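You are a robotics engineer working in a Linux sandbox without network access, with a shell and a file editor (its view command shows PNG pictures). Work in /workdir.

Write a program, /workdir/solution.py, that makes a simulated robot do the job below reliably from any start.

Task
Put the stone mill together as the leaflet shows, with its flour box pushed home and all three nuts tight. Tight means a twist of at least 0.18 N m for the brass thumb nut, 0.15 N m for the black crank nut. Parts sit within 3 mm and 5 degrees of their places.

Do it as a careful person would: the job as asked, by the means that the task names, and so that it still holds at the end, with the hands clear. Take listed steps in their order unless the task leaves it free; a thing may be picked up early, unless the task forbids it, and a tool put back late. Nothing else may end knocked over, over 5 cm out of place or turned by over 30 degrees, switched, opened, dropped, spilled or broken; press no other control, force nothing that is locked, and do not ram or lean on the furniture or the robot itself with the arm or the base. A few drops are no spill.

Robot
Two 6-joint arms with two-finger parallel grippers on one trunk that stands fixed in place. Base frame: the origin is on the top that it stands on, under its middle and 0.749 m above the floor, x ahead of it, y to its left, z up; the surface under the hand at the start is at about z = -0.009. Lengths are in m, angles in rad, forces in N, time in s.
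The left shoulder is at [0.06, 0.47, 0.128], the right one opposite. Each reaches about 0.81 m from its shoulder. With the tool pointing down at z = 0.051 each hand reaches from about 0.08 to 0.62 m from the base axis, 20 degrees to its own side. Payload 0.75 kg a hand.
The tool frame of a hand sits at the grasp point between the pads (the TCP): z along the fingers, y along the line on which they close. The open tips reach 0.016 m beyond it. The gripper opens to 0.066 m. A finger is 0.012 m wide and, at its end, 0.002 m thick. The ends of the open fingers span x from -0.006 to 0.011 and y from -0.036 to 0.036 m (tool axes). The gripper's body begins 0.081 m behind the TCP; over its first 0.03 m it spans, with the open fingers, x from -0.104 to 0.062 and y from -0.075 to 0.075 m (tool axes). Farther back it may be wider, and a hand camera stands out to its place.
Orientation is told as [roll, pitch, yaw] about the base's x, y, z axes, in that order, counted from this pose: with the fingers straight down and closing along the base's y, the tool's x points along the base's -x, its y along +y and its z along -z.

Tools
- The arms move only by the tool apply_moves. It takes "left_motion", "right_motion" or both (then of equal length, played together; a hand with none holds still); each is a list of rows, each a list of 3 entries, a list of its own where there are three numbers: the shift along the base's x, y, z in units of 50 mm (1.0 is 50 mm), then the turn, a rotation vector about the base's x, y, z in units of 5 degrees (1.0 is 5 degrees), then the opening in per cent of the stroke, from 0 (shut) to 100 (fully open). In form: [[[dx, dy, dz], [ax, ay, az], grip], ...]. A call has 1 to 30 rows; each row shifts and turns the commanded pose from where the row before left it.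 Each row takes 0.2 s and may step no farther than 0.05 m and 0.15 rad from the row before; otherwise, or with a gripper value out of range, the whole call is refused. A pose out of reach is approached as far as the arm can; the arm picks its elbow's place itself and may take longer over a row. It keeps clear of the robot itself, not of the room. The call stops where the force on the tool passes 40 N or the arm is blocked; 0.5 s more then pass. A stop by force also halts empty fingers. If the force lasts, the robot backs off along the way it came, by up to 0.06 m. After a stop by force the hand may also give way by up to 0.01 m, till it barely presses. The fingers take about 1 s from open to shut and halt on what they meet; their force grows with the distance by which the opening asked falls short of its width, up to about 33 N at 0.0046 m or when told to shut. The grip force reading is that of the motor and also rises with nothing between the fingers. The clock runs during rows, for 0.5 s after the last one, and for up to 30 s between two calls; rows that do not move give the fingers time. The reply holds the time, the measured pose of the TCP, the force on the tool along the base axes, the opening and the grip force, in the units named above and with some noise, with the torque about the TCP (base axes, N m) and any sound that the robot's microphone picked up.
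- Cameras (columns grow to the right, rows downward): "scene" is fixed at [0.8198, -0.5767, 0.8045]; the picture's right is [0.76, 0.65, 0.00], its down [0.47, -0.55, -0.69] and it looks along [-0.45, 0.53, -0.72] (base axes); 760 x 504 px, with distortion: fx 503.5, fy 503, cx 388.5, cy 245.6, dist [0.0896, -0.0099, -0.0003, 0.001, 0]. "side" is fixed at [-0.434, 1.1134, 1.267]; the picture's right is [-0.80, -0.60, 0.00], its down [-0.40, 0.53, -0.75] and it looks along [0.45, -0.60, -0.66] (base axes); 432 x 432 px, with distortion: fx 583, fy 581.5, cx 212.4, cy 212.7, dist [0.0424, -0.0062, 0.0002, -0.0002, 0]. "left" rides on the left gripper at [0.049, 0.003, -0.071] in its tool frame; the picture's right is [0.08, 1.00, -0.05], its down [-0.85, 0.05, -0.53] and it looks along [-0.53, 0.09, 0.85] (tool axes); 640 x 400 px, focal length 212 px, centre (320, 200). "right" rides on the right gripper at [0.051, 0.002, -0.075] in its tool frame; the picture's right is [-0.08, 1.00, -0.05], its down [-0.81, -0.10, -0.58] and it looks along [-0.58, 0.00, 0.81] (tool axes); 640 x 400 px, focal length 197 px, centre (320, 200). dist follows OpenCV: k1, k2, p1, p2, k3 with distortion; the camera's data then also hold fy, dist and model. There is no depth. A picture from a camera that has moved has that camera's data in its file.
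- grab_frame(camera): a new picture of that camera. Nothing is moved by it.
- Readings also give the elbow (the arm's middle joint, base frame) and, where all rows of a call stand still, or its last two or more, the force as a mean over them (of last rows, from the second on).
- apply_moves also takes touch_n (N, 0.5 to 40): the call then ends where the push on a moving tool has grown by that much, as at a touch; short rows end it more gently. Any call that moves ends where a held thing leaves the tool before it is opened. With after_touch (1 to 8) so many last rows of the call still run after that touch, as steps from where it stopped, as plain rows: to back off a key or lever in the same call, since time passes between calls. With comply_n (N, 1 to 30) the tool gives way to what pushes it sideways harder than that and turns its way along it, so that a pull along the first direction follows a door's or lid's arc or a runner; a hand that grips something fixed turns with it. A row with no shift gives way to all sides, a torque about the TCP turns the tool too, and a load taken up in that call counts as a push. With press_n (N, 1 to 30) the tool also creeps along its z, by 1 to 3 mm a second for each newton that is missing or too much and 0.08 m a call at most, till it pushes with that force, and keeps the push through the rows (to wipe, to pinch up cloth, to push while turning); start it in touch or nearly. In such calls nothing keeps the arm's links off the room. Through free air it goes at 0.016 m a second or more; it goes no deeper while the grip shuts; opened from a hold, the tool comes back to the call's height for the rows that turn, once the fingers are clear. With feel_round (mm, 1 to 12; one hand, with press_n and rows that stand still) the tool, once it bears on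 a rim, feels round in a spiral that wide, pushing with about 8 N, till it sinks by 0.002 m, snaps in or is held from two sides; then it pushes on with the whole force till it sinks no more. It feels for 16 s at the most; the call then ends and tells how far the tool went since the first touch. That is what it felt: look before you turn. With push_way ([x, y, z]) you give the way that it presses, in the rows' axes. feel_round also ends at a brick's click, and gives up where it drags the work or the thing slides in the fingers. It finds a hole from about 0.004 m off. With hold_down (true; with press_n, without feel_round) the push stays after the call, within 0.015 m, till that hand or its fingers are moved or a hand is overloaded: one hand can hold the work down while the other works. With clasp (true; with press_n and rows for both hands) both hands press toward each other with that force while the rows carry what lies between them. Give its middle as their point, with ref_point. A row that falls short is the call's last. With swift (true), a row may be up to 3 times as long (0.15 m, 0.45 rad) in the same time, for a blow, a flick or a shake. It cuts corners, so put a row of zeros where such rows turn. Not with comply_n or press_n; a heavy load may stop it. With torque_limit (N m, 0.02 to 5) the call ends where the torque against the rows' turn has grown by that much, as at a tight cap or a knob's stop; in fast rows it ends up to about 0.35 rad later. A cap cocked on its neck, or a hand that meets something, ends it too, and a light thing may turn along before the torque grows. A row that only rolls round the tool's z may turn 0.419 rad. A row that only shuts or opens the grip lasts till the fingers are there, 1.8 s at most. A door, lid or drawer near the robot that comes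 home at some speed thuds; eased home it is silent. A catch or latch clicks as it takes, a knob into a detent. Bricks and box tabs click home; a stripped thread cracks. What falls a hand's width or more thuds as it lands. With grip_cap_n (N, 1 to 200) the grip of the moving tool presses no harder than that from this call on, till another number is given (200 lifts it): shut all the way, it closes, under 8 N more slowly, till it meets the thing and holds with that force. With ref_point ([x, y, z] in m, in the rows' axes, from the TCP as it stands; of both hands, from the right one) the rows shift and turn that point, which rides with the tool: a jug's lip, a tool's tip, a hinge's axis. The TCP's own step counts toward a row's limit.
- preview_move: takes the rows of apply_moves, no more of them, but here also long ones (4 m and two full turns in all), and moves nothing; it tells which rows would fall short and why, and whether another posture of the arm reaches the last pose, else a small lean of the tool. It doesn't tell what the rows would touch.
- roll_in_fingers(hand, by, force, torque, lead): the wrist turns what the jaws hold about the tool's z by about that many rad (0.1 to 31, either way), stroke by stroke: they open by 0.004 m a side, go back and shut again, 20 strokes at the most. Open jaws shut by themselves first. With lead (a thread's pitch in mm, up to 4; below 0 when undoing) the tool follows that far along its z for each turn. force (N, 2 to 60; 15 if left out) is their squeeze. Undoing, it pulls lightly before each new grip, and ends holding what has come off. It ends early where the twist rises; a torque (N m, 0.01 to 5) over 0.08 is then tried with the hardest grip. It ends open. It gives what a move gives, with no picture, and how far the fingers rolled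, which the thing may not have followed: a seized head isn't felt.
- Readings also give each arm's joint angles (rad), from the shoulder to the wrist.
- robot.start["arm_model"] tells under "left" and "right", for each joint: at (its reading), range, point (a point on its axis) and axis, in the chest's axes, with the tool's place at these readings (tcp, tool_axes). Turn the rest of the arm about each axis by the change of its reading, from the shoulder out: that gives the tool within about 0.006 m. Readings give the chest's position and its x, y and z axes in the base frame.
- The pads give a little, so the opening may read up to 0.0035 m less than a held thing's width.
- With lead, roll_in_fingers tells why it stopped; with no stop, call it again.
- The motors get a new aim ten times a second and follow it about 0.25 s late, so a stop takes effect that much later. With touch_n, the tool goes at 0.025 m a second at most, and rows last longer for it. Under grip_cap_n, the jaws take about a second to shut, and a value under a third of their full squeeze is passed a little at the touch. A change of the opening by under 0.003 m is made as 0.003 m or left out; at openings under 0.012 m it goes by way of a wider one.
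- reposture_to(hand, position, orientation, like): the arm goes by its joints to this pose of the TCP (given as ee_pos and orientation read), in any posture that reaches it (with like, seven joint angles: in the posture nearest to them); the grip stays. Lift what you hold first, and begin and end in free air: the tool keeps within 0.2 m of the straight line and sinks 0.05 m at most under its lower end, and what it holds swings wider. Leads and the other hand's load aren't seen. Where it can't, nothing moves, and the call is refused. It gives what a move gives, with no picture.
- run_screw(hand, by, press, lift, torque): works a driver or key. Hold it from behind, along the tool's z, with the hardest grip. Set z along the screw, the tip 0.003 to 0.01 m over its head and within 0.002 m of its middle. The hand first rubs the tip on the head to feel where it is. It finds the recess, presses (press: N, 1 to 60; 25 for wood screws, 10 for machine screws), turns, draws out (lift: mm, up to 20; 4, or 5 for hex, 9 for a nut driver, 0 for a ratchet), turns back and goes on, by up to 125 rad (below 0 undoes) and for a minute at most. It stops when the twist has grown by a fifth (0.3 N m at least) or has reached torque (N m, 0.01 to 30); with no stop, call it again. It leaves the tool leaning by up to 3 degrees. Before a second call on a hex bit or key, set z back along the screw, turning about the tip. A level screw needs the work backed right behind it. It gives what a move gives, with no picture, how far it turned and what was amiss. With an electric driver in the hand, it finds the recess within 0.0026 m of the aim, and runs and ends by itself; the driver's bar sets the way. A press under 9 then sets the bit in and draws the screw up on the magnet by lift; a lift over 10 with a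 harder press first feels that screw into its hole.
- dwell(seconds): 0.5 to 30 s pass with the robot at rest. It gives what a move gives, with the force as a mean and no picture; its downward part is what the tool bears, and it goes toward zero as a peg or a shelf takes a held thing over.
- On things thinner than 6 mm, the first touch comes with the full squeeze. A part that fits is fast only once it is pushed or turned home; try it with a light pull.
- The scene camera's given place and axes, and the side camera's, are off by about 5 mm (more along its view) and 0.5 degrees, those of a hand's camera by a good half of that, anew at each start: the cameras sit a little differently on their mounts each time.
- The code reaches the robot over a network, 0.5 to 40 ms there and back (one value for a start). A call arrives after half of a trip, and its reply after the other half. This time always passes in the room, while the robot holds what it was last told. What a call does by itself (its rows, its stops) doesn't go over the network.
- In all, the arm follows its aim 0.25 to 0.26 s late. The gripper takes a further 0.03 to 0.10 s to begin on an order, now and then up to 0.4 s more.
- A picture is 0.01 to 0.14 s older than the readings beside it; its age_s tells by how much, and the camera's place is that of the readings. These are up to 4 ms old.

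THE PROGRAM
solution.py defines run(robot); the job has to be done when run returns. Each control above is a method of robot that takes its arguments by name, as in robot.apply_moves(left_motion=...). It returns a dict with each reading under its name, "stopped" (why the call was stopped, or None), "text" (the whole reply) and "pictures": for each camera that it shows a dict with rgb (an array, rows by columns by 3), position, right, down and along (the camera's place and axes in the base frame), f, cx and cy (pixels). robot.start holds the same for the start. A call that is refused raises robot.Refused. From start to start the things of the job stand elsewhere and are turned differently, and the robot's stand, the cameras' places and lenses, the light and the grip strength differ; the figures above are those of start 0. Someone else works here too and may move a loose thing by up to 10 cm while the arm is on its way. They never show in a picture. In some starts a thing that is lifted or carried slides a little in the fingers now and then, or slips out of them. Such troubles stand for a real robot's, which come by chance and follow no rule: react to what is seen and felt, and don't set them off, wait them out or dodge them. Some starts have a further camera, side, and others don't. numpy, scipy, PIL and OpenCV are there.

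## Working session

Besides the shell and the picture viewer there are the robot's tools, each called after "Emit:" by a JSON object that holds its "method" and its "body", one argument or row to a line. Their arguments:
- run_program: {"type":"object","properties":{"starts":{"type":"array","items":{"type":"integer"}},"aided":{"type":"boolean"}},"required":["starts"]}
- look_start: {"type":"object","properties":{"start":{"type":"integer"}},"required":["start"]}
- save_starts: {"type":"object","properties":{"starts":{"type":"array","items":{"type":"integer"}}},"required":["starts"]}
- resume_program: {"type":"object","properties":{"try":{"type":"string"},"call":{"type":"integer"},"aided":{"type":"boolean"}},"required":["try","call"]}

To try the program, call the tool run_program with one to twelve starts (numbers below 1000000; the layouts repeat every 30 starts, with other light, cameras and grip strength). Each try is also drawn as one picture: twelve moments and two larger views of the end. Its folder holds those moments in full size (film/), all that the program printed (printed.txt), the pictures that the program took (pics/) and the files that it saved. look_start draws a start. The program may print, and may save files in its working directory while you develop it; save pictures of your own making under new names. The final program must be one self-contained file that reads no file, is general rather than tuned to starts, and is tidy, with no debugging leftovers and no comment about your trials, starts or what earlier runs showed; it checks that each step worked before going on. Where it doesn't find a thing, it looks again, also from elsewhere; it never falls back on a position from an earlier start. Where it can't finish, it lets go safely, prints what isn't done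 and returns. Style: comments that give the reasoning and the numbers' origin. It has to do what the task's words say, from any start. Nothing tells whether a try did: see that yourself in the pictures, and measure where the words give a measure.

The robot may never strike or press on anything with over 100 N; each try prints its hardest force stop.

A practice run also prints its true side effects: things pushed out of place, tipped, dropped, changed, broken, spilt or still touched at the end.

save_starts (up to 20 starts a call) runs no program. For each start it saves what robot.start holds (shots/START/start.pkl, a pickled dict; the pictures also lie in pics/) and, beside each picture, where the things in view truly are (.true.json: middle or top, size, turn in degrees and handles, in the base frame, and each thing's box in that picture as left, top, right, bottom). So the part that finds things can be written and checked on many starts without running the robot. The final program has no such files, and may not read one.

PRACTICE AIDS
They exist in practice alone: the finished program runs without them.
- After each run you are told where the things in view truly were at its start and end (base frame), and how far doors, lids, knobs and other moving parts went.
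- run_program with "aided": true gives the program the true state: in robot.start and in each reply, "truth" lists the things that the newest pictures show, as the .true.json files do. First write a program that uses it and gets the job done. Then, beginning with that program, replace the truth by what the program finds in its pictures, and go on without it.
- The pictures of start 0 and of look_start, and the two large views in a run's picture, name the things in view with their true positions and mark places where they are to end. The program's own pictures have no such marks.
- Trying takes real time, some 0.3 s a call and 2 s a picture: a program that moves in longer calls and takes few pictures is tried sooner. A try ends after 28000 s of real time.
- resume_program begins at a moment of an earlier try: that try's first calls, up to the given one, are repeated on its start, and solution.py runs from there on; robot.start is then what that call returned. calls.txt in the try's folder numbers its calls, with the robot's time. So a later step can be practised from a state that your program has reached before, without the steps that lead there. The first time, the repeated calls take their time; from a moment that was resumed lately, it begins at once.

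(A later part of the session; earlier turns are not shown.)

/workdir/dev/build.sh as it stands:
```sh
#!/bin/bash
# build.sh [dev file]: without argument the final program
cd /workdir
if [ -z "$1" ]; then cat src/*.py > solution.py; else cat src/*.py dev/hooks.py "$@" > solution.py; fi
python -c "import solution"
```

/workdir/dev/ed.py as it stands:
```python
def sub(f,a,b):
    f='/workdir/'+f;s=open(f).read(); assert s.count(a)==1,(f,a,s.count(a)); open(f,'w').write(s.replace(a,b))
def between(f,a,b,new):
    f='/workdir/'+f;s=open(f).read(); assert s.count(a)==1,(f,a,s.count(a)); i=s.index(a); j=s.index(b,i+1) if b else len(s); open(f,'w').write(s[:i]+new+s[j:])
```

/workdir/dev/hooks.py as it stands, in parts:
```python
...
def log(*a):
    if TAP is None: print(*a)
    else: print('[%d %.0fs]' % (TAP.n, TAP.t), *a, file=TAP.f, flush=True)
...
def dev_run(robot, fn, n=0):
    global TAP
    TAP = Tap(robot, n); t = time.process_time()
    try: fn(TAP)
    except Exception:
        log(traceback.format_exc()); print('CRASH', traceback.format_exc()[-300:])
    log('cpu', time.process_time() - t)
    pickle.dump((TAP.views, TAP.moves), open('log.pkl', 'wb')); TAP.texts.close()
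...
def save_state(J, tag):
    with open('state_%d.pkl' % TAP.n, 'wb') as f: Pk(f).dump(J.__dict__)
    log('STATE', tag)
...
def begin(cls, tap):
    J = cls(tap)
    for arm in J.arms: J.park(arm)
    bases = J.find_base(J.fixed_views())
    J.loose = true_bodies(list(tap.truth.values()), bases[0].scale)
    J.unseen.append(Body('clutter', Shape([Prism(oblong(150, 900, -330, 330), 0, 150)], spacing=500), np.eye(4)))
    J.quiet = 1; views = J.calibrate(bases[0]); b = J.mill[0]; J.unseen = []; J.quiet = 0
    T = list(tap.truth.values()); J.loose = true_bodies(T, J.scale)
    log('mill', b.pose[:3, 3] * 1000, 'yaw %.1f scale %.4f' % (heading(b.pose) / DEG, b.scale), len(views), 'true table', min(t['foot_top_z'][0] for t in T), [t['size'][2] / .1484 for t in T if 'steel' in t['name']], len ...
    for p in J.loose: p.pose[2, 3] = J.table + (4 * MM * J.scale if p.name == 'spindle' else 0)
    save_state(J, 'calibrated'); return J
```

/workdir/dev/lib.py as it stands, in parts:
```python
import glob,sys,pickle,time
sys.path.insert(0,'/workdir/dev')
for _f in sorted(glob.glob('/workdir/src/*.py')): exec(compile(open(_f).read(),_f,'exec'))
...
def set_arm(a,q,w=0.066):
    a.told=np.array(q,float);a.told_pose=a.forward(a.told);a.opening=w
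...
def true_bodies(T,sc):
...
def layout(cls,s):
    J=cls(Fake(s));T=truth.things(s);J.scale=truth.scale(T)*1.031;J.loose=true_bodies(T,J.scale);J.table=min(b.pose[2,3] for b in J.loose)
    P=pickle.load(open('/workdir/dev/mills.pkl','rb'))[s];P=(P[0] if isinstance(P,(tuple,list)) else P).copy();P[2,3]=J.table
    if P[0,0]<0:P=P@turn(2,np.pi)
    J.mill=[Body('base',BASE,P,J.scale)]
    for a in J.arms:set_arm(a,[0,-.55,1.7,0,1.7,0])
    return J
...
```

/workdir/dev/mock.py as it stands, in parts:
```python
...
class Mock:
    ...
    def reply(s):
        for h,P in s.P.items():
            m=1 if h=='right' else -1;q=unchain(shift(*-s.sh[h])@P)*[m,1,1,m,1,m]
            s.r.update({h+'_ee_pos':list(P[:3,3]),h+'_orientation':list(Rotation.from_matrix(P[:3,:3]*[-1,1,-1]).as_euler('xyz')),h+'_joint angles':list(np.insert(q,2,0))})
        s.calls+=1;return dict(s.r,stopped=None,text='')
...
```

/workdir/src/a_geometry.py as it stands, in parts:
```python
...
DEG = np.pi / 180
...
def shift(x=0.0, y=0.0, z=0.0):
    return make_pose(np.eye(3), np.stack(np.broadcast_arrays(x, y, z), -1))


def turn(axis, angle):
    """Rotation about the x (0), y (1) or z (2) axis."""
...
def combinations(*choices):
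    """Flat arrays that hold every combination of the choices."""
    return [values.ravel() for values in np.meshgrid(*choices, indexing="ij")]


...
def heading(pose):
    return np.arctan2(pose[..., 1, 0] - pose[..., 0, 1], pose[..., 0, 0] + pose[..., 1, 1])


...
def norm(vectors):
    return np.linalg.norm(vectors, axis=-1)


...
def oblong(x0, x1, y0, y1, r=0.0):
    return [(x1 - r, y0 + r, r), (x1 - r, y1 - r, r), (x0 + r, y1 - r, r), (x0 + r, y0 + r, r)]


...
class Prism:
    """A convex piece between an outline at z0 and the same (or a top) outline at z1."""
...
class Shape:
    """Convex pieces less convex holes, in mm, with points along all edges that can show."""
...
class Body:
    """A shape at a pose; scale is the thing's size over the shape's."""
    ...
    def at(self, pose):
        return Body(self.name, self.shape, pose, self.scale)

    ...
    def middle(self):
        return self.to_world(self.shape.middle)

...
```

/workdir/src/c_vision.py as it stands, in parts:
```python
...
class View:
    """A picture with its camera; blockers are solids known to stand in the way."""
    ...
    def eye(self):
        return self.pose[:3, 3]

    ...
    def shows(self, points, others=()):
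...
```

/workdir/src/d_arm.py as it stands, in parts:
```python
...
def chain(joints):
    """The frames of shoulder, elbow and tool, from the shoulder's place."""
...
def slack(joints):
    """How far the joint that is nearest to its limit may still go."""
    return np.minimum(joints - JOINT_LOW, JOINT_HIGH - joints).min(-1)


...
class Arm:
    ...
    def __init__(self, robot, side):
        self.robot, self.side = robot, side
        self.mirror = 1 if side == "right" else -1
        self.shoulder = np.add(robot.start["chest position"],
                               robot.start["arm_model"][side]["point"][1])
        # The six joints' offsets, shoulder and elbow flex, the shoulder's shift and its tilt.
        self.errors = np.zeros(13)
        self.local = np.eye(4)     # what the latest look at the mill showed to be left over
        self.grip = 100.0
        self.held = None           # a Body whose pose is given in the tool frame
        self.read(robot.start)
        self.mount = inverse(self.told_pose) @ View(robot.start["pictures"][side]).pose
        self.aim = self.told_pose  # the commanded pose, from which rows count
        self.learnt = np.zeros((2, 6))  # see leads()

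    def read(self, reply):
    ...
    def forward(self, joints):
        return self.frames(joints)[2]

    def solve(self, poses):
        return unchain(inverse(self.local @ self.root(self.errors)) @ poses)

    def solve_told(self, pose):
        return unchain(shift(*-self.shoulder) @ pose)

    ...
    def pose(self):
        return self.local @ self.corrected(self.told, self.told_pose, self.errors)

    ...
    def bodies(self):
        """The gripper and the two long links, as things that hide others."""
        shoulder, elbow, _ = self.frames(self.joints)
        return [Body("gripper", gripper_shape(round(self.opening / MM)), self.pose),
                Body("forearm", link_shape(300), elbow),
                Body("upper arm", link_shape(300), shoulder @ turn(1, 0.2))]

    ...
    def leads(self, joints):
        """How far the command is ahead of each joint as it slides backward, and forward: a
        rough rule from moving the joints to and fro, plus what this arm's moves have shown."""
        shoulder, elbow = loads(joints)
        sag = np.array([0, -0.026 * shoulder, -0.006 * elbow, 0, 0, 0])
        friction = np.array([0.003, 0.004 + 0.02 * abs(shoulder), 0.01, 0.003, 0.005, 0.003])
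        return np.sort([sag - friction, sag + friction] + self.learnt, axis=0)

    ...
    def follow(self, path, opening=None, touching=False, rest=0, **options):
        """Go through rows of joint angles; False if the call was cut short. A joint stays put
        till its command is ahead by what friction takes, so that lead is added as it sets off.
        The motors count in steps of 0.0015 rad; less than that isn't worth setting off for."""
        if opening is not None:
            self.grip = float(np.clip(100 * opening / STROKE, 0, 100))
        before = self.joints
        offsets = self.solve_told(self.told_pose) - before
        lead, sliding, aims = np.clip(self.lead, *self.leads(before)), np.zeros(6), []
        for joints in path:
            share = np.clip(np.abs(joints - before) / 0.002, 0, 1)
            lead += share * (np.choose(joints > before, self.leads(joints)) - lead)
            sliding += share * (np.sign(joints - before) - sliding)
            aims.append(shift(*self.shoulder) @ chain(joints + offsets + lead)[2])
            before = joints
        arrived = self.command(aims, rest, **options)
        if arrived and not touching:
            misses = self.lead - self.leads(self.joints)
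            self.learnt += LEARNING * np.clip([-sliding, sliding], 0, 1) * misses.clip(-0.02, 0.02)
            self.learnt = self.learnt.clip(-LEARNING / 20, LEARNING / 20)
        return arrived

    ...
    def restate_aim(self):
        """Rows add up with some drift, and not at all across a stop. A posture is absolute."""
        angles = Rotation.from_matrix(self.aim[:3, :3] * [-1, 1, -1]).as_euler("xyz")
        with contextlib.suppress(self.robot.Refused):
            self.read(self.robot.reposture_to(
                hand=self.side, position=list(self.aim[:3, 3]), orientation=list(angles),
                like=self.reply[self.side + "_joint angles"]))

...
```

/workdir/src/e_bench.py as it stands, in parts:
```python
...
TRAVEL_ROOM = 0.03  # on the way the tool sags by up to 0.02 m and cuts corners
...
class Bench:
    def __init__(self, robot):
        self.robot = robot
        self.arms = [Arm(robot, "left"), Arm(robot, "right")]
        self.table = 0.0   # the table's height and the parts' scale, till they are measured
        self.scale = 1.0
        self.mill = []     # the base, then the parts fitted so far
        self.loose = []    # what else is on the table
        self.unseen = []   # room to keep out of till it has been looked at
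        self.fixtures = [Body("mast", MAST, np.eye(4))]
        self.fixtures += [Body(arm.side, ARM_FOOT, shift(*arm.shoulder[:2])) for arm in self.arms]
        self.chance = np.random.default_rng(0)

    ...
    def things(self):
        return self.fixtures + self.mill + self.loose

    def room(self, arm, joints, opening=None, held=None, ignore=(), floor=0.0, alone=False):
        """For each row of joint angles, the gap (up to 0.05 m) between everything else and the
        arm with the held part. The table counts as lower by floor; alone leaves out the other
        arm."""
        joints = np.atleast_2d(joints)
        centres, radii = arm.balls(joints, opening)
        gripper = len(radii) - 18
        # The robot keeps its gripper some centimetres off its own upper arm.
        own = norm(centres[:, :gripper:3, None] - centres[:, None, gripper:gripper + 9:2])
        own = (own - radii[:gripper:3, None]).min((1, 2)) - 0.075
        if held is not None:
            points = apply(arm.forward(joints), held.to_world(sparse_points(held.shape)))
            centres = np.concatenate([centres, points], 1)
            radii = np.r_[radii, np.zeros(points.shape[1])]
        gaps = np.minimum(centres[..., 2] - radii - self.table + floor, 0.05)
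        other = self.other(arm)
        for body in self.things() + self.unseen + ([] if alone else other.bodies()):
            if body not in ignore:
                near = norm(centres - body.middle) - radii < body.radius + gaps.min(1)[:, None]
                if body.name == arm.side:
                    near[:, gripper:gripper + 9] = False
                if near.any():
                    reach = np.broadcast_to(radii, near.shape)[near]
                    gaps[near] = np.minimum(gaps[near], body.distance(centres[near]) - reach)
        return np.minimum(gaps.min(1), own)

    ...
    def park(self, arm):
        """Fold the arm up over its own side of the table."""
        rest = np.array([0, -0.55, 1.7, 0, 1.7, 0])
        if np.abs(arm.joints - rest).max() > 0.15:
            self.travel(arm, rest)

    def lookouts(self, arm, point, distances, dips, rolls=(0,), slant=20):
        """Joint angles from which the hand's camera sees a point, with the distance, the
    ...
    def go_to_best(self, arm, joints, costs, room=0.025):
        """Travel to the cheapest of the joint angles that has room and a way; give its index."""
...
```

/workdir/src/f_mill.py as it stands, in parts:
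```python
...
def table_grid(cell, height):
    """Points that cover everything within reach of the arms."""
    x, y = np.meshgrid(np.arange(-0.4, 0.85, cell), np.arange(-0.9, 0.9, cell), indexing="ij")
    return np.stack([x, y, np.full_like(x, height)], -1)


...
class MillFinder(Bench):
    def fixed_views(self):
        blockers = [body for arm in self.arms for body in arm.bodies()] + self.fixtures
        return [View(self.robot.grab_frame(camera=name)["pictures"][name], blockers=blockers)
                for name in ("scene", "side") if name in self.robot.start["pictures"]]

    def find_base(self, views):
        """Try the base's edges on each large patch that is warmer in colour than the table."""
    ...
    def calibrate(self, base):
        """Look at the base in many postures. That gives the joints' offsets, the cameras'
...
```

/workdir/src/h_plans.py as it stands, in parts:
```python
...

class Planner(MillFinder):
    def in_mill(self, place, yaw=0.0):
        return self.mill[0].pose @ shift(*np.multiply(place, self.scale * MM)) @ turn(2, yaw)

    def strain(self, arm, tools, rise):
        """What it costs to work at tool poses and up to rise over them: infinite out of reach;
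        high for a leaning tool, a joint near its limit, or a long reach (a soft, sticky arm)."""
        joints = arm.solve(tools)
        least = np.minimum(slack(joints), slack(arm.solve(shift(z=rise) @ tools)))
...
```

View /workdir/view/a.png

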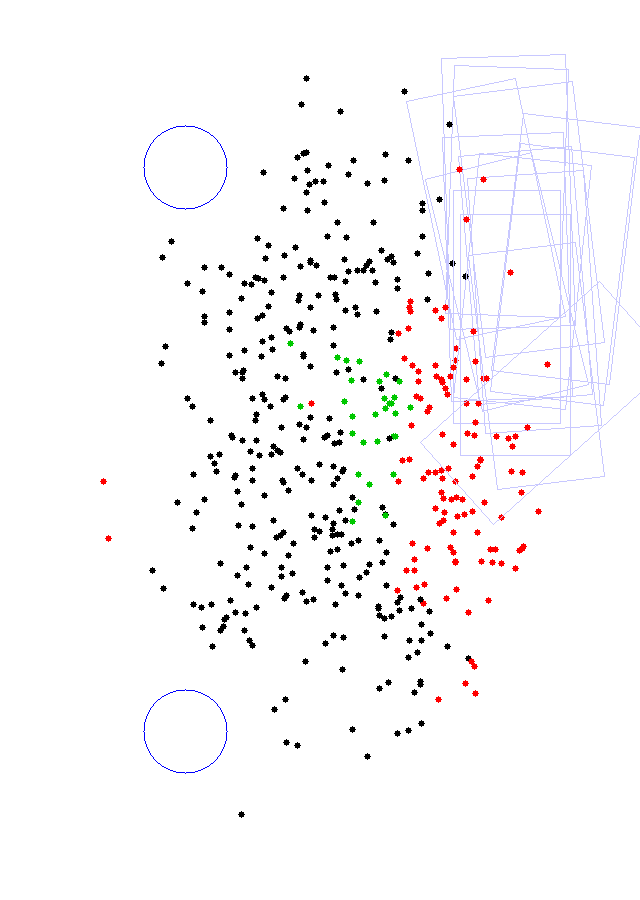

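```bash
cd /workdir/dev && cat > /tmp/e.py <<'E'
import sys; sys.path.insert(0,'/workdir/dev')
from ed import *
sub('src/d_arm.py','''        self.learnt = np.zeros((2, 6))  # see leads()
''','''        self.stop = None           # why the last move was cut short
        self.learnt = np.zeros((2, 6))  # see leads()
''')
sub('src/d_arm.py','''        before = self.joints
        offsets =''','''        if self.stop and len(path):
            self.restate_aim()
        before = self.joints
        offsets =''')
between('src/d_arm.py','''                self.aim = self.told_pose
                return False''','''        angles = Rotation''','''                self.stop = self.reply["stopped"] or "out of reach"
                return False
        return True

    def restate_aim(self):
        """Rows add up with some drift, and a stop takes the command back to about where the
        tool rests. A posture is absolute."""
        if self.stop:
            resting = self.solve_told(self.told_pose) + self.leads(self.joints).mean(0)
            self.aim, self.stop = shift(*self.shoulder) @ chain(resting)[2], None
''')
sub('src/e_bench.py','''        self.unseen = []   # room to keep out of till it has been looked at
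''','''        self.unseen = 0.0  # how tall the things may be that haven't been found yet
''')
sub('src/e_bench.py','''        gaps = np.minimum(centres[..., 2] - radii - self.table + floor, 0.05)
        other = self.other(arm)
        for body in self.things() + self.unseen + ([] if alone else other.bodies()):''','''        gaps = np.minimum(centres[..., 2] - radii - self.table - self.unseen + floor, 0.05)
        gaps[:, gripper:gripper + 9] = 0.05  # the upper arm never points down
        other = self.other(arm)
        for body in self.things() + ([] if alone else other.bodies()):''')
sub('src/h_plans.py','class Planner(MillFinder)','class Planner(Surveyor)')
sub('dev/hooks.py','''    J.unseen.append(Body('clutter', Shape([Prism(oblong(150, 900, -330, 330), 0, 150)], spacing=500), np.eye(4)))
''','''    J.unseen = .15
''')
sub('dev/hooks.py','J.unseen = []; J.quiet','J.unseen = 0; J.quiet')
E
python /tmp/e.py
cat > ../src/g_survey.py <<'E'


# ======================================================================================
# Finding the leaflet's stand and the loose parts
# ======================================================================================

class Surveyor(MillFinder):
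    def sharpness(self, view, points):
        """How well a picture shows points: fully from 0.3 m, where a nut is 17 px wide."""
        return view.shows(points, self.things()) * np.minimum(0.3 / norm(points - view.eye), 1) ** 3

    def survey(self, points, views, least):
        """Add pictures till the points have each been seen well twice, or till no picture is
        left that would add as much as that share of it."""
        need = 2.0 - sum(self.sharpness(view, points) for view in views) * np.ones(len(points))
        for arm in sorted(self.arms, key=lambda arm: norm(points.mean(0) - arm.shoulder)):
            swing, reach, height, tilt, yaw = combinations(
                np.arange(-1.2, 2.1, 0.3) * arm.mirror, (0.18, 0.3, 0.42, 0.54), (0.2, 0.26),
                (-0.2, 0.3), (-1.3, 0, 1.3))
            joints = arm.solve(shift(*arm.shoulder[:2], self.table) @ turn(2, swing)
                               @ shift(reach, 0, height) @ turn(1, np.pi - tilt) @ turn(2, yaw))
            joints = joints[slack(joints) > 0.05]
            joints = joints[self.room(arm, joints) > TRAVEL_ROOM]
            trial, gains = View(self.robot.start["pictures"][arm.side]), []
            for tool in arm.forward(joints):
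                trial.pose, trial.blockers = tool @ arm.mount, [arm.bodies()[0].at(tool)]
                gains.append(self.sharpness(trial, points))
            own = norm(points - arm.shoulder) < norm(points - self.other(arm).shoulder) + 0.15
            while gains and (gain := (own * np.minimum(need, gains).clip(0)).mean(1) / 2).max() > least:
                self.go_to_best(arm, joints, 0.1 * norm(joints - arm.joints) - gain / gain.max())
                views.append(self.look(arm))
                need -= self.sharpness(views[-1], points) + 0.02
            self.park(arm)
        return views
E
cat > x_survey.py <<'E'
def main(tap):
    J = Surveyor(tap); extra = {}
    for arm in J.arms: J.park(arm)
    fv = J.fixed_views(); extra['fixed'] = [(tap.n - len(fv) + 1 + i) for i in range(len(fv))]
    for arm in J.arms:
        J.look(arm); J.travel(arm, np.array([0.9 * arm.mirror, -.55, 1.7, 0, 1.7, 0])); J.look(arm); J.park(arm)
    bases = J.find_base(fv); log('bases', [(b.pose[:2, 3], heading(b.pose) / DEG, b.scale) for b in bases])
    J.loose = [b for b in true_bodies(list(tap.truth.values()), bases[0].scale) if b.name == 'leaflet']
    J.unseen = .15; J.quiet = 1; views = J.calibrate(bases[0]); b = J.mill[0]
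    T = list(tap.truth.values())
    log('mill', b.pose[:3, 3] * 1000, 'yaw %.1f scale %.4f' % (heading(b.pose) / DEG, b.scale), len(views), 'true table', min(t['foot_top_z'][0] for t in T), [t['size'][2] / .1484 for t in T if 'steel' in t['name']])
    P = table_grid(.03, J.table + .01).reshape(-1, 3)
    P = P[(norm(P[:, :2]) < .72) & (P[:, 0] > -.13) & (np.min([b.distance(P) for b in J.things()], 0) > 0)]
    views = J.survey(P, views, .012); log('views', len(views))
    extra['views'] = [(v.n, v.pose) for v in views]; extra['truth'] = list(tap.truth.values())
    pickle.dump(extra, open('extra.pkl', 'wb')); save_state(J, 'surveyed')
def run(robot): dev_run(robot, main)
E
cat > cover2.py <<'E'
from lib import *
worst=[]
class S(Surveyor):
    def travel(s,arm,q): set_arm(arm,q)
    def look(s,arm): return View(s.robot.start['pictures'][arm.side],arm.pose@arm.mount,arm.bodies()[:1])
for s in map(int,sys.argv[1:]):
    J=layout(S,s);L=J.loose;J.loose=[b for b in L if b.name=='leaflet'];J.unseen=.15;V=[];t=time.time()
    for arm in J.arms:
        joints, distance = J.lookouts(arm, J.mill[0].middle, (0.21, 0.26, 0.32), range(30, 90, 10), range(-180, 180, 30), 22)[:2]
        novelty=np.minimum(1, 2 - np.abs(joints[:, 5]))
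        for count in range(10):
            J.go_to_best(arm, joints, 5 * distance - novelty);novelty = np.minimum(novelty if count else 9,norm((joints - arm.joints) * [1, 1, 1, 1, 1, 0.4]));V.append(J.look(arm))
        J.park(arm)
    P = table_grid(.03, J.table + .01).reshape(-1, 3)
    P = P[(norm(P[:, :2]) < .72) & (P[:, 0] > -.13) & (np.min([b.distance(P) for b in J.things()], 0) > 0)]
    V=J.survey(P,V,.012);print(s,len(V),len(P),time.time()-t)
    for b in L:
        if b.name=='leaflet':continue
        d=sorted([norm(v.eye-b.middle) for v in V if v.shows(b.middle[None],J.things())[0]])+[9,9,9]
        worst.append((round(d[1],2),round(d[0],2),s,b.name,b.middle[:2]))
for w in sorted(worst,key=lambda w:-w[0])[:8]: print(*w)
print(np.percentile([w[1] for w in worst],[10,50,90,99]),np.percentile([w[0] for w in worst],[10,50,90,99]))
E
python cover2.py $(seq 0 29) | tail -16
```

```text
23 30 970 4.399766683578491
24 31 960 3.5486769676208496
25 30 1021 3.0769941806793213
26 33 1021 3.6333084106445312
27 31 1030 4.042041778564453
28 31 1035 3.6322500705718994
29 32 1021 3.9030709266662598
0.56 0.27 10 pillar [0.19 0.46]
0.55 0.55 12 pillar [0.42 0.6 ]
0.53 0.33 20 bush [0.66 0.14]
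0.52 0.27 7 pillar [0.28 0.45]
0.52 0.37 27 thumb nut [ 0.61 -0.2 ]
0.52 0.51 28 pillar [0.56 0.45]
0.51 0.44 5 crank [ 0.62 -0.16]
0.51 0.41 16 pillar [0.52 0.47]
[0.25 0.29 0.37 0.45] [0.28 0.32 0.41 0.52]
```

```bash
cd /workdir && dev/build.sh dev/x_survey.py
```

```text
(no output)
```

Emit:
{"method": "run_program", "body": {
  "starts": [30,31,33,37,38,40,41,47,48,50,56,58],
  "aided": true
}}

```text
start 30: the program ran to its end; ended at 387 s after 145 calls; force stops 0; side effects: none; picture: runs/022_start30/film.png
truly, at the start (base frame, m): flour box middle [0.604, 0.006, 0.011], turned -133.0 degrees; brass bush middle [0.44, -0.2, 0.003], turned 37.0 degrees; grey bed stone middle [0.32, -0.365, -0.001], turned 54.0 degrees; steel spindle middle [0.475, -0.097, 0.072], turned -111.0 degrees; beige runner stone middle [0.11, -0.035, 0.001], turned 163.0 degrees; stone casing middle [0.222, 0.402, 0.014], turned 19.0 degrees; wooden hopper middle [0.337, -0.079, 0.013], turned -36.0 degrees; black pillar middle [0.466, 0.071, 0.014], turned 143.0 degrees; black pillar middle [0.232, 0.197, 0.014], turned 14.0 degrees; green bridge middle [0.319, -0.226, -0.004], turned 154.0 degrees; orange crank middle [0.531, -0.348, 0.018], turned 5.0 degrees; brass thumb nut middle [0.128, -0.279, -0.001], turned -39.0 degrees; brass thumb nut middle [0.268, 0.054, -0.001], turned -40.0 degrees; black crank nut middle [0.311, 0.251, 0.0], turned 162.0 degrees; spindle block middle [0.475, -0.097, 0.004], turned -75.0 degrees
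truly, at the end (base frame, m): flour box middle [0.604, 0.006, 0.011], turned -133.0 degrees; brass bush middle [0.44, -0.2, 0.003], turned 37.0 degrees; grey bed stone middle [0.32, -0.365, -0.001], turned 54.0 degrees; steel spindle middle [0.475, -0.097, 0.072], turned -111.0 degrees; beige runner stone middle [0.11, -0.035, 0.001], turned 163.0 degrees; stone casing middle [0.222, 0.402, 0.014], turned 19.0 degrees; wooden hopper middle [0.337, -0.079, 0.013], turned -36.0 degrees; black pillar middle [0.466, 0.071, 0.014], turned 143.0 degrees; black pillar middle [0.232, 0.197, 0.014], turned 14.0 degrees; green bridge middle [0.319, -0.226, -0.004], turned 154.0 degrees; orange crank middle [0.531, -0.348, 0.018], turned 5.0 degrees; brass thumb nut middle [0.128, -0.279, -0.001], turned -39.0 degrees; brass thumb nut middle [0.268, 0.054, -0.001], turned -40.0 degrees; black crank nut middle [0.311, 0.251, 0.0], turned 162.0 degrees

start 31: the program ran to its end; ended at 371 s after 147 calls; force stops 0; side effects: none; picture: runs/022_start31/film.png
truly, at the start (base frame, m): flour box middle [0.409, 0.12, 0.013], turned 83.0 degrees; brass bush middle [0.217, -0.004, 0.005], turned 60.0 degrees; grey bed stone middle [0.227, -0.242, 0.001], turned -4.0 degrees; steel spindle middle [0.575, -0.165, 0.07], turned -97.0 degrees; beige runner stone middle [0.101, -0.01, 0.002], turned 150.0 degrees; stone casing middle [0.133, 0.229, 0.015], turned 119.0 degrees; wooden hopper middle [0.117, -0.3, 0.014], turned 29.0 degrees; black pillar middle [0.476, 0.233, 0.015], turned -161.0 degrees; black pillar middle [0.513, -0.11, 0.015], turned -109.0 degrees; green bridge middle [0.383, -0.398, -0.002], turned -62.0 degrees; orange crank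 middle [0.23, -0.175, 0.018], turned 165.0 degrees; brass thumb nut middle [0.269, -0.109, 0.0], turned 14.0 degrees; brass thumb nut middle [0.485, -0.034, 0.0], turned -34.0 degrees; black crank nut middle [0.09, -0.082, 0.002], turned 3.0 degrees; leaflet middle [0.634, 0.252, 0.136], turned -91.0 degrees; spindle block middle [0.575, -0.165, 0.006], turned -104.0 degrees
truly, at the end (base frame, m): flour box middle [0.409, 0.12, 0.013], turned 83.0 degrees; brass bush middle [0.217, -0.004, 0.005], turned 60.0 degrees; grey bed stone middle [0.227, -0.242, 0.001], turned -4.0 degrees; steel spindle middle [0.575, -0.165, 0.07], turned -97.0 degrees; beige runner stone middle [0.101, -0.01, 0.002], turned 150.0 degrees; stone casing middle [0.133, 0.229, 0.015], turned 119.0 degrees; wooden hopper middle [0.117, -0.3, 0.014], turned 29.0 degrees; black pillar middle [0.476, 0.233, 0.015], turned -161.0 degrees; black pillar middle [0.513, -0.11, 0.015], turned -109.0 degrees; green bridge middle [0.383, -0.398, -0.002], turned -62.0 degrees; orange crank middle [0.23, -0.175, 0.018], turned 165.0 degrees; brass thumb nut middle [0.269, -0.109, 0.0], turned 14.0 degrees; brass thumb nut middle [0.485, -0.034, 0.0], turned -34.0 degrees; black crank nut middle [0.09, -0.082, 0.002], turned 3.0 degrees

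start 33: the program ran to its end; ended at 379 s after 148 calls; force stops 0; side effects: none; picture: runs/022_start33/film.png
truly, at the start (base frame, m): flour box middle [0.401, 0.184, 0.013], turned 66.0 degrees; brass bush middle [0.488, 0.026, 0.006], turned 71.0 degrees; grey bed stone middle [0.226, -0.416, 0.002], turned -54.0 degrees; steel spindle middle [0.462, -0.164, 0.069], turned 110.0 degrees; beige runner stone middle [0.22, -0.05, 0.003], turned 1.0 degrees; stone casing middle [0.466, -0.269, 0.015], turned -106.0 degrees; wooden hopper middle [0.256, 0.156, 0.015], turned -136.0 degrees; black pillar middle [0.509, 0.15, 0.015], turned 30.0 degrees; black pillar middle [0.261, 0.037, 0.015], turned -173.0 degrees; green bridge middle [0.619, -0.071, -0.001], turned -76.0 degrees; orange crank middle [0.323, -0.193, 0.019], turned 97.0 degrees; brass thumb nut middle [0.21, -0.146, 0.002], turned -96.0 degrees; brass thumb nut middle [0.324, 0.318, 0.002], turned -72.0 degrees; black crank nut middle [0.261, -0.253, 0.003], turned 0.0 degrees; spindle block middle [0.462, -0.164, 0.007], turned -74.0 degrees; leaflet middle [0.641, 0.246, 0.129], turned -86.0 degrees
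truly, at the end (base frame, m): flour box middle [0.401, 0.184, 0.013], turned 66.0 degrees; brass bush middle [0.488, 0.026, 0.006], turned 71.0 degrees; grey bed stone middle [0.226, -0.416, 0.002], turned -54.0 degrees; steel spindle middle [0.462, -0.164, 0.069], turned 110.0 degrees; beige runner stone middle [0.22, -0.05, 0.003], turned 1.0 degrees; stone casing middle [0.466, -0.269, 0.015], turned -106.0 degrees; wooden hopper middle [0.256, 0.156, 0.015], turned -136.0 degrees; black pillar middle [0.509, 0.15, 0.015], turned 30.0 degrees; black pillar middle [0.261, 0.037, 0.015], turned -173.0 degrees; green bridge middle [0.619, -0.071, -0.001], turned -76.0 degrees; orange crank middle [0.323, -0.193, 0.019], turned 97.0 degrees; brass thumb nut middle [0.21, -0.146, 0.002], turned -96.0 degrees; brass thumb nut middle [0.324, 0.318, 0.002], turned -72.0 degrees; black crank nut middle [0.261, -0.253, 0.003], turned 0.0 degrees

start 37: the program ran to its end; ended at 407 s after 156 calls; force stops 0; side effects: none; picture: runs/022_start37/film.png
truly, at the start (base frame, m): flour box middle [0.091, 0.305, 0.01], turned -128.0 degrees; brass bush middle [0.436, 0.041, 0.003], turned 97.0 degrees; grey bed stone middle [0.282, -0.135, -0.001], turned -58.0 degrees; steel spindle middle [0.392, -0.107, 0.065], turned 69.0 degrees; beige runner stone middle [0.277, 0.307, 0.0], turned 6.0 degrees; stone casing middle [0.136, 0.024, 0.012], turned -106.0 degrees; wooden hopper middle [0.159, -0.272, 0.012], turned 96.0 degrees; black pillar middle [0.365, 0.315, 0.012], turned -121.0 degrees; black pillar middle [0.276, 0.447, 0.012], turned -33.0 degrees; green bridge middle [0.54, 0.025, -0.004], turned -25.0 degrees; orange crank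 middle [0.537, -0.103, 0.016], turned -57.0 degrees; brass thumb nut middle [0.616, -0.168, -0.002], turned -132.0 degrees; brass thumb nut middle [0.397, -0.387, -0.002], turned 117.0 degrees; black crank nut middle [0.455, -0.256, 0.0], turned -140.0 degrees; spindle block middle [0.392, -0.107, 0.004], turned -74.0 degrees; leaflet middle [0.596, 0.305, 0.13], turned -88.0 degrees
truly, at the end (base frame, m): flour box middle [0.091, 0.305, 0.01], turned -128.0 degrees; brass bush middle [0.436, 0.041, 0.003], turned 97.0 degrees; grey bed stone middle [0.282, -0.135, -0.001], turned -58.0 degrees; steel spindle middle [0.392, -0.107, 0.065], turned 69.0 degrees; beige runner stone middle [0.277, 0.307, 0.0], turned 6.0 degrees; stone casing middle [0.136, 0.024, 0.012], turned -106.0 degrees; wooden hopper middle [0.159, -0.272, 0.012], turned 96.0 degrees; black pillar middle [0.365, 0.315, 0.012], turned -121.0 degrees; black pillar middle [0.276, 0.447, 0.012], turned -33.0 degrees; green bridge middle [0.54, 0.025, -0.004], turned -25.0 degrees; orange crank middle [0.537, -0.103, 0.016], turned -57.0 degrees; brass thumb nut middle [0.616, -0.168, -0.002], turned -132.0 degrees; brass thumb nut middle [0.397, -0.387, -0.002], turned 117.0 degrees; black crank nut middle [0.455, -0.256, 0.0], turned -140.0 degrees; leaflet middle [0.596, 0.305, 0.13], turned -88.0 degrees

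start 38: the program ran to its end; ended at 373 s after 143 calls; force stops 0; side effects: none; picture: runs/022_start38/film.png
truly, at the start (base frame, m): flour box middle [0.289, 0.447, 0.012], turned 171.0 degrees; brass bush middle [0.147, -0.126, 0.005], turned 125.0 degrees; grey bed stone middle [0.025, 0.172, 0.001], turned 113.0 degrees; steel spindle middle [0.521, -0.083, 0.067], turned -140.0 degrees; beige runner stone middle [0.301, -0.169, 0.002], turned 4.0 degrees; stone casing middle [0.268, 0.14, 0.014], turned 80.0 degrees; wooden hopper middle [0.494, -0.247, 0.014], turned -12.0 degrees; black pillar middle [0.412, 0.269, 0.014], turned 144.0 degrees; black pillar middle [0.267, 0.316, 0.014], turned -80.0 degrees; green bridge middle [0.134, -0.25, -0.002], turned -116.0 degrees; orange crank middle [0.44, -0.404, 0.018], turned -105.0 degrees; brass thumb nut middle [0.386, 0.332, 0.0], turned 43.0 degrees; brass thumb nut middle [0.207, -0.432, 0.0], turned 26.0 degrees; black crank nut middle [0.255, 0.018, 0.002], turned -53.0 degrees; leaflet middle [0.595, 0.28, 0.119], turned -76.0 degrees; spindle block middle [0.521, -0.083, 0.006], turned -101.0 degrees
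truly, at the end (base frame, m): flour box middle [0.289, 0.447, 0.012], turned 171.0 degrees; brass bush middle [0.147, -0.126, 0.005], turned 125.0 degrees; grey bed stone middle [0.025, 0.172, 0.001], turned 113.0 degrees; steel spindle middle [0.521, -0.083, 0.067], turned -140.0 degrees; beige runner stone middle [0.301, -0.169, 0.002], turned 4.0 degrees; stone casing middle [0.268, 0.14, 0.014], turned 80.0 degrees; wooden hopper middle [0.494, -0.247, 0.014], turned -12.0 degrees; black pillar middle [0.412, 0.269, 0.014], turned 144.0 degrees; black pillar middle [0.267, 0.316, 0.014], turned -80.0 degrees; green bridge middle [0.134, -0.25, -0.002], turned -116.0 degrees; orange crank middle [0.44, -0.404, 0.018], turned -105.0 degrees; brass thumb nut middle [0.386, 0.332, 0.0], turned 43.0 degrees; brass thumb nut middle [0.207, -0.432, 0.0], turned 26.0 degrees; black crank nut middle [0.255, 0.018, 0.002], turned -53.0 degrees; leaflet middle [0.595, 0.28, 0.119], turned -76.0 degrees

start 40: the program ran to its end; ended at 341 s after 137 calls; force stops 0; side effects: none; picture: runs/022_start40/film.png
truly, at the start (base frame, m): flour box middle [0.193, 0.32, 0.011], turned 87.0 degrees; brass bush middle [0.238, -0.206, 0.003], turned 64.0 degrees; grey bed stone middle [0.315, 0.012, 0.0], turned 40.0 degrees; steel spindle middle [0.489, -0.081, 0.065], turned 40.0 degrees; beige runner stone middle [0.273, -0.249, 0.001], turned -98.0 degrees; stone casing middle [0.536, -0.352, 0.013], turned 1.0 degrees; wooden hopper middle [0.462, 0.251, 0.012], turned 5.0 degrees; black pillar middle [0.188, 0.181, 0.013], turned -166.0 degrees; black pillar middle [0.189, 0.462, 0.013], turned 156.0 degrees; green bridge middle [0.319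, -0.14, -0.003], turned -169.0 degrees; orange crank middle [0.586, -0.189, 0.016], turned -20.0 degrees; brass thumb nut middle [0.249, 0.204, -0.001], turned 44.0 degrees; brass thumb nut middle [0.155, 0.133, -0.001], turned 4.0 degrees; black crank nut middle [0.165, -0.318, 0.001], turned -117.0 degrees; spindle block middle [0.489, -0.081, 0.004], turned -81.0 degrees; leaflet middle [0.626, 0.291, 0.123], turned -85.0 degrees
truly, at the end (base frame, m): flour box middle [0.193, 0.32, 0.011], turned 87.0 degrees; brass bush middle [0.238, -0.206, 0.003], turned 64.0 degrees; grey bed stone middle [0.315, 0.012, 0.0], turned 40.0 degrees; steel spindle middle [0.489, -0.081, 0.065], turned 40.0 degrees; beige runner stone middle [0.273, -0.249, 0.001], turned -98.0 degrees; stone casing middle [0.536, -0.352, 0.013], turned 1.0 degrees; wooden hopper middle [0.462, 0.251, 0.012], turned 5.0 degrees; black pillar middle [0.188, 0.181, 0.013], turned -166.0 degrees; black pillar middle [0.189, 0.462, 0.013], turned 156.0 degrees; green bridge middle [0.319, -0.14, -0.003], turned -169.0 degrees; orange crank middle [0.586, -0.189, 0.016], turned -20.0 degrees; brass thumb nut middle [0.249, 0.204, -0.001], turned 44.0 degrees; brass thumb nut middle [0.155, 0.133, -0.001], turned 4.0 degrees; black crank nut middle [0.165, -0.318, 0.001], turned -117.0 degrees

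start 41: the program ran to its end; ended at 362 s after 144 calls; force stops 0; side effects: none; picture: runs/022_start41/film.png
truly, at the start (base frame, m): flour box middle [0.511, -0.08, 0.016], turned 160.0 degrees; brass bush middle [0.548, 0.078, 0.008], turned 34.0 degrees; grey bed stone middle [0.158, 0.165, 0.004], turned -177.0 degrees; steel spindle middle [0.629, 0.037, 0.077], turned 42.0 degrees; beige runner stone middle [0.249, 0.043, 0.005], turned -56.0 degrees; stone casing middle [0.434, 0.23, 0.018], turned -17.0 degrees; wooden hopper middle [0.191, 0.283, 0.018], turned 97.0 degrees; black pillar middle [0.504, 0.311, 0.018], turned 32.0 degrees; black pillar middle [0.5, 0.123, 0.018], turned 74.0 degrees; green bridge middle [0.137, 0.021, 0.0], turned 132.0 degrees; orange crank middle [0.458, -0.224, 0.022], turned -63.0 degrees; brass thumb nut middle [0.177, -0.264, 0.003], turned 23.0 degrees; brass thumb nut middle [0.36, -0.204, 0.003], turned -85.0 degrees; black crank nut middle [0.454, 0.411, 0.005], turned -46.0 degrees; leaflet middle [0.657, 0.338, 0.133], turned -83.0 degrees; spindle block middle [0.629, 0.037, 0.009], turned -91.0 degrees
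truly, at the end (base frame, m): flour box middle [0.511, -0.08, 0.016], turned 160.0 degrees; brass bush middle [0.548, 0.078, 0.008], turned 34.0 degrees; grey bed stone middle [0.158, 0.165, 0.004], turned -177.0 degrees; steel spindle middle [0.629, 0.037, 0.077], turned 42.0 degrees; beige runner stone middle [0.249, 0.043, 0.005], turned -56.0 degrees; stone casing middle [0.434, 0.23, 0.018], turned -17.0 degrees; wooden hopper middle [0.191, 0.283, 0.018], turned 97.0 degrees; black pillar middle [0.504, 0.311, 0.018], turned 32.0 degrees; black pillar middle [0.5, 0.123, 0.018], turned 74.0 degrees; green bridge middle [0.137, 0.021, 0.0], turned 132.0 degrees; orange crank middle [0.458, -0.224, 0.022], turned -63.0 degrees; brass thumb nut middle [0.177, -0.264, 0.003], turned 23.0 degrees; brass thumb nut middle [0.36, -0.204, 0.003], turned -85.0 degrees; black crank nut middle [0.454, 0.411, 0.005], turned -46.0 degrees

start 47: the program ran to its end; ended at 366 s after 145 calls; force stops 0; side effects: none; picture: runs/022_start47/film.png
truly, at the start (base frame, m): flour box middle [0.022, -0.231, 0.014], turned 49.0 degrees; brass bush middle [0.356, 0.118, 0.006], turned 159.0 degrees; grey bed stone middle [0.179, 0.22, 0.002], turned -143.0 degrees; steel spindle middle [0.171, -0.128, 0.07], turned -40.0 degrees; beige runner stone middle [0.019, 0.144, 0.003], turned 10.0 degrees; stone casing middle [0.375, 0.28, 0.016], turned -158.0 degrees; wooden hopper middle [0.601, 0.296, 0.015], turned 161.0 degrees; black pillar middle [0.486, 0.118, 0.016], turned -14.0 degrees; black pillar middle [0.32, -0.036, 0.016], turned 49.0 degrees; green bridge middle [0.293, -0.113, -0.001], turned 108.0 degrees; orange crank middle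 [-0.078, -0.053, 0.019], turned -42.0 degrees; brass thumb nut middle [0.073, -0.041, 0.002], turned -156.0 degrees; brass thumb nut middle [0.268, 0.238, 0.002], turned -44.0 degrees; black crank nut middle [0.07, 0.072, 0.003], turned 36.0 degrees; spindle block middle [0.171, -0.128, 0.007], turned -90.0 degrees; leaflet middle [0.661, 0.078, 0.121], turned -138.0 degrees
truly, at the end (base frame, m): flour box middle [0.022, -0.231, 0.014], turned 49.0 degrees; brass bush middle [0.356, 0.118, 0.006], turned 159.0 degrees; grey bed stone middle [0.179, 0.22, 0.002], turned -143.0 degrees; steel spindle middle [0.171, -0.128, 0.07], turned -40.0 degrees; beige runner stone middle [0.019, 0.144, 0.003], turned 10.0 degrees; stone casing middle [0.375, 0.28, 0.016], turned -158.0 degrees; wooden hopper middle [0.601, 0.296, 0.015], turned 161.0 degrees; black pillar middle [0.486, 0.118, 0.016], turned -14.0 degrees; black pillar middle [0.32, -0.036, 0.016], turned 49.0 degrees; green bridge middle [0.293, -0.113, -0.001], turned 108.0 degrees; orange crank middle [-0.078, -0.053, 0.019], turned -42.0 degrees; brass thumb nut middle [0.073, -0.041, 0.002], turned -156.0 degrees; brass thumb nut middle [0.268, 0.238, 0.002], turned -44.0 degrees; black crank nut middle [0.07, 0.072, 0.003], turned 36.0 degrees

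start 48: the program ran to its end; ended at 338 s after 139 calls; force stops 0; side effects: none; picture: runs/022_start48/film.png
truly, at the start (base frame, m): flour box middle [0.454, 0.399, 0.014], turned 49.0 degrees; brass bush middle [0.444, -0.229, 0.006], turned -113.0 degrees; grey bed stone middle [0.118, -0.189, 0.002], turned 125.0 degrees; steel spindle middle [0.551, -0.016, 0.071], turned 179.0 degrees; beige runner stone middle [0.485, 0.22, 0.004], turned 165.0 degrees; stone casing middle [0.291, 0.412, 0.016], turned 146.0 degrees; wooden hopper middle [0.433, -0.015, 0.016], turned -61.0 degrees; black pillar middle [0.317, 0.565, 0.016], turned 45.0 degrees; black pillar middle [0.036, 0.347, 0.016], turned 179.0 degrees; green bridge middle [0.306, 0.174, -0.001], turned -84.0 degrees; orange crank middle [0.546, -0.138, 0.02], turned 148.0 degrees; brass thumb nut middle [0.204, 0.167, 0.002], turned -76.0 degrees; brass thumb nut middle [0.543, 0.148, 0.002], turned -36.0 degrees; black crank nut middle [0.335, -0.155, 0.004], turned -20.0 degrees; leaflet middle [0.653, 0.441, 0.134], turned -86.0 degrees
truly, at the end (base frame, m): flour box middle [0.454, 0.399, 0.014], turned 49.0 degrees; brass bush middle [0.444, -0.229, 0.006], turned -113.0 degrees; grey bed stone middle [0.118, -0.189, 0.002], turned 125.0 degrees; steel spindle middle [0.551, -0.016, 0.071], turned 179.0 degrees; beige runner stone middle [0.485, 0.22, 0.004], turned 165.0 degrees; stone casing middle [0.291, 0.412, 0.016], turned 146.0 degrees; wooden hopper middle [0.433, -0.015, 0.016], turned -61.0 degrees; black pillar middle [0.317, 0.565, 0.016], turned 45.0 degrees; black pillar middle [0.036, 0.347, 0.016], turned 179.0 degrees; green bridge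 middle [0.306, 0.174, -0.001], turned -84.0 degrees; orange crank middle [0.546, -0.138, 0.02], turned 148.0 degrees; brass thumb nut middle [0.204, 0.167, 0.002], turned -76.0 degrees; brass thumb nut middle [0.543, 0.148, 0.002], turned -36.0 degrees; black crank nut middle [0.335, -0.155, 0.004], turned -20.0 degrees; leaflet middle [0.653, 0.441, 0.134], turned -86.0 degrees

start 50: the program ran to its end; ended at 350 s after 148 calls; force stops 0; side effects: none; picture: runs/022_start50/film.png
truly, at the start (base frame, m): flour box middle [0.073, -0.258, 0.01], turned -71.0 degrees; brass bush middle [0.662, 0.143, 0.003], turned -19.0 degrees; grey bed stone middle [0.09, 0.213, -0.001], turned 39.0 degrees; steel spindle middle [0.198, 0.34, 0.065], turned -14.0 degrees; beige runner stone middle [0.306, -0.028, 0.0], turned -177.0 degrees; stone casing middle [0.492, 0.237, 0.012], turned -141.0 degrees; wooden hopper middle [0.063, 0.086, 0.012], turned -129.0 degrees; black pillar middle [0.171, -0.05, 0.012], turned -139.0 degrees; black pillar middle [-0.07, -0.148, 0.012], turned -39.0 degrees; green bridge middle [0.403, 0.323, -0.004], turned 53.0 degrees; orange crank middle [0.5, 0.542, 0.016], turned 111.0 degrees; brass thumb nut middle [0.342, 0.237, -0.001], turned 140.0 degrees; brass thumb nut middle [0.556, 0.12, -0.001], turned -112.0 degrees; black crank nut middle [0.393, 0.492, 0.0], turned -170.0 degrees; spindle block middle [0.198, 0.34, 0.004], turned 40.0 degrees
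truly, at the end (base frame, m): flour box middle [0.073, -0.258, 0.01], turned -71.0 degrees; brass bush middle [0.662, 0.143, 0.003], turned -19.0 degrees; grey bed stone middle [0.09, 0.213, -0.001], turned 39.0 degrees; steel spindle middle [0.198, 0.34, 0.065], turned -14.0 degrees; beige runner stone middle [0.306, -0.028, 0.0], turned -177.0 degrees; stone casing middle [0.492, 0.237, 0.012], turned -141.0 degrees; wooden hopper middle [0.063, 0.086, 0.012], turned -129.0 degrees; black pillar middle [0.171, -0.05, 0.012], turned -139.0 degrees; black pillar middle [-0.07, -0.148, 0.012], turned -39.0 degrees; green bridge middle [0.403, 0.323, -0.004], turned 53.0 degrees; orange crank middle [0.5, 0.542, 0.016], turned 111.0 degrees; brass thumb nut middle [0.342, 0.237, -0.001], turned 140.0 degrees; brass thumb nut middle [0.556, 0.12, -0.001], turned -112.0 degrees; black crank nut middle [0.393, 0.492, 0.0], turned -170.0 degrees; spindle block middle [0.198, 0.34, 0.004], turned 40.0 degrees

start 56: the program ran to its end; ended at 360 s after 145 calls; force stops 0; side effects: none; picture: runs/022_start56/film.png
truly, at the start (base frame, m): flour box middle [0.329, 0.298, 0.015], turned -52.0 degrees; brass bush middle [0.295, 0.025, 0.007], turned 55.0 degrees; grey bed stone middle [0.223, -0.138, 0.003], turned 172.0 degrees; steel spindle middle [0.464, -0.038, 0.075], turned -113.0 degrees; beige runner stone middle [0.152, 0.253, 0.004], turned -57.0 degrees; stone casing middle [0.43, 0.483, 0.017], turned 146.0 degrees; wooden hopper middle [0.312, -0.141, 0.017], turned -78.0 degrees; black pillar middle [0.248, 0.249, 0.017], turned -117.0 degrees; black pillar middle [0.477, 0.122, 0.017], turned 152.0 degrees; green bridge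 middle [0.17, 0.086, 0.0], turned -144.0 degrees; orange crank middle [0.435, -0.264, 0.021], turned -150.0 degrees; brass thumb nut middle [0.446, -0.337, 0.002], turned -158.0 degrees; brass thumb nut middle [0.325, -0.239, 0.002], turned 30.0 degrees; black crank nut middle [0.203, 0.188, 0.004], turned -46.0 degrees; spindle block middle [0.464, -0.038, 0.008], turned -108.0 degrees
truly, at the end (base frame, m): flour box middle [0.329, 0.298, 0.015], turned -52.0 degrees; brass bush middle [0.295, 0.025, 0.007], turned 55.0 degrees; grey bed stone middle [0.223, -0.138, 0.003], turned 172.0 degrees; steel spindle middle [0.464, -0.038, 0.075], turned -113.0 degrees; beige runner stone middle [0.152, 0.253, 0.004], turned -57.0 degrees; stone casing middle [0.43, 0.483, 0.017], turned 146.0 degrees; wooden hopper middle [0.312, -0.141, 0.017], turned -78.0 degrees; black pillar middle [0.248, 0.249, 0.017], turned -117.0 degrees; black pillar middle [0.477, 0.122, 0.017], turned 152.0 degrees; green bridge middle [0.17, 0.086, 0.0], turned -144.0 degrees; orange crank middle [0.435, -0.264, 0.021], turned -150.0 degrees; brass thumb nut middle [0.446, -0.337, 0.002], turned -158.0 degrees; brass thumb nut middle [0.325, -0.239, 0.002], turned 30.0 degrees; black crank nut middle [0.203, 0.188, 0.004], turned -46.0 degrees; leaflet middle [0.657, 0.445, 0.134], turned -93.0 degrees

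start 58: the program ran to its end; ended at 389 s after 151 calls; force stops 0; side effects: none; picture: runs/022_start58/film.png
truly, at the start (base frame, m): flour box middle [0.433, 0.237, 0.009], turned 43.0 degrees; brass bush middle [0.437, -0.156, 0.002], turned 155.0 degrees; grey bed stone middle [0.527, 0.385, -0.002], turned -30.0 degrees; steel spindle middle [0.502, -0.082, 0.063], turned -98.0 degrees; beige runner stone middle [0.311, 0.129, 0.0], turned 24.0 degrees; stone casing middle [0.318, 0.029, 0.011], turned 38.0 degrees; wooden hopper middle [0.543, 0.046, 0.011], turned -29.0 degrees; black pillar middle [0.555, 0.451, 0.011], turned 18.0 degrees; black pillar middle [0.176, 0.288, 0.011], turned 157.0 degrees; green bridge middle [0.274, -0.133, -0.005], turned 121.0 degrees; orange crank middle [0.39, -0.281, 0.015], turned -149.0 degrees; brass thumb nut middle [0.177, 0.059, -0.002], turned 170.0 degrees; brass thumb nut middle [0.621, -0.164, -0.002], turned -158.0 degrees; black crank nut middle [0.406, -0.124, -0.001], turned 165.0 degrees; spindle block middle [0.502, -0.082, 0.003], turned -85.0 degrees
truly, at the end (base frame, m): flour box middle [0.433, 0.237, 0.009], turned 43.0 degrees; brass bush middle [0.437, -0.156, 0.002], turned 155.0 degrees; grey bed stone middle [0.527, 0.385, -0.002], turned -30.0 degrees; steel spindle middle [0.502, -0.082, 0.063], turned -98.0 degrees; beige runner stone middle [0.311, 0.129, 0.0], turned 24.0 degrees; stone casing middle [0.318, 0.029, 0.011], turned 38.0 degrees; wooden hopper middle [0.543, 0.046, 0.011], turned -29.0 degrees; black pillar middle [0.555, 0.451, 0.011], turned 18.0 degrees; black pillar middle [0.176, 0.288, 0.011], turned 157.0 degrees; green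 bridge middle [0.274, -0.133, -0.005], turned 121.0 degrees; orange crank middle [0.39, -0.281, 0.015], turned -149.0 degrees; brass thumb nut middle [0.177, 0.059, -0.002], turned 170.0 degrees; brass thumb nut middle [0.621, -0.164, -0.002], turned -158.0 degrees; black crank nut middle [0.406, -0.124, -0.001], turned 165.0 degrees
```

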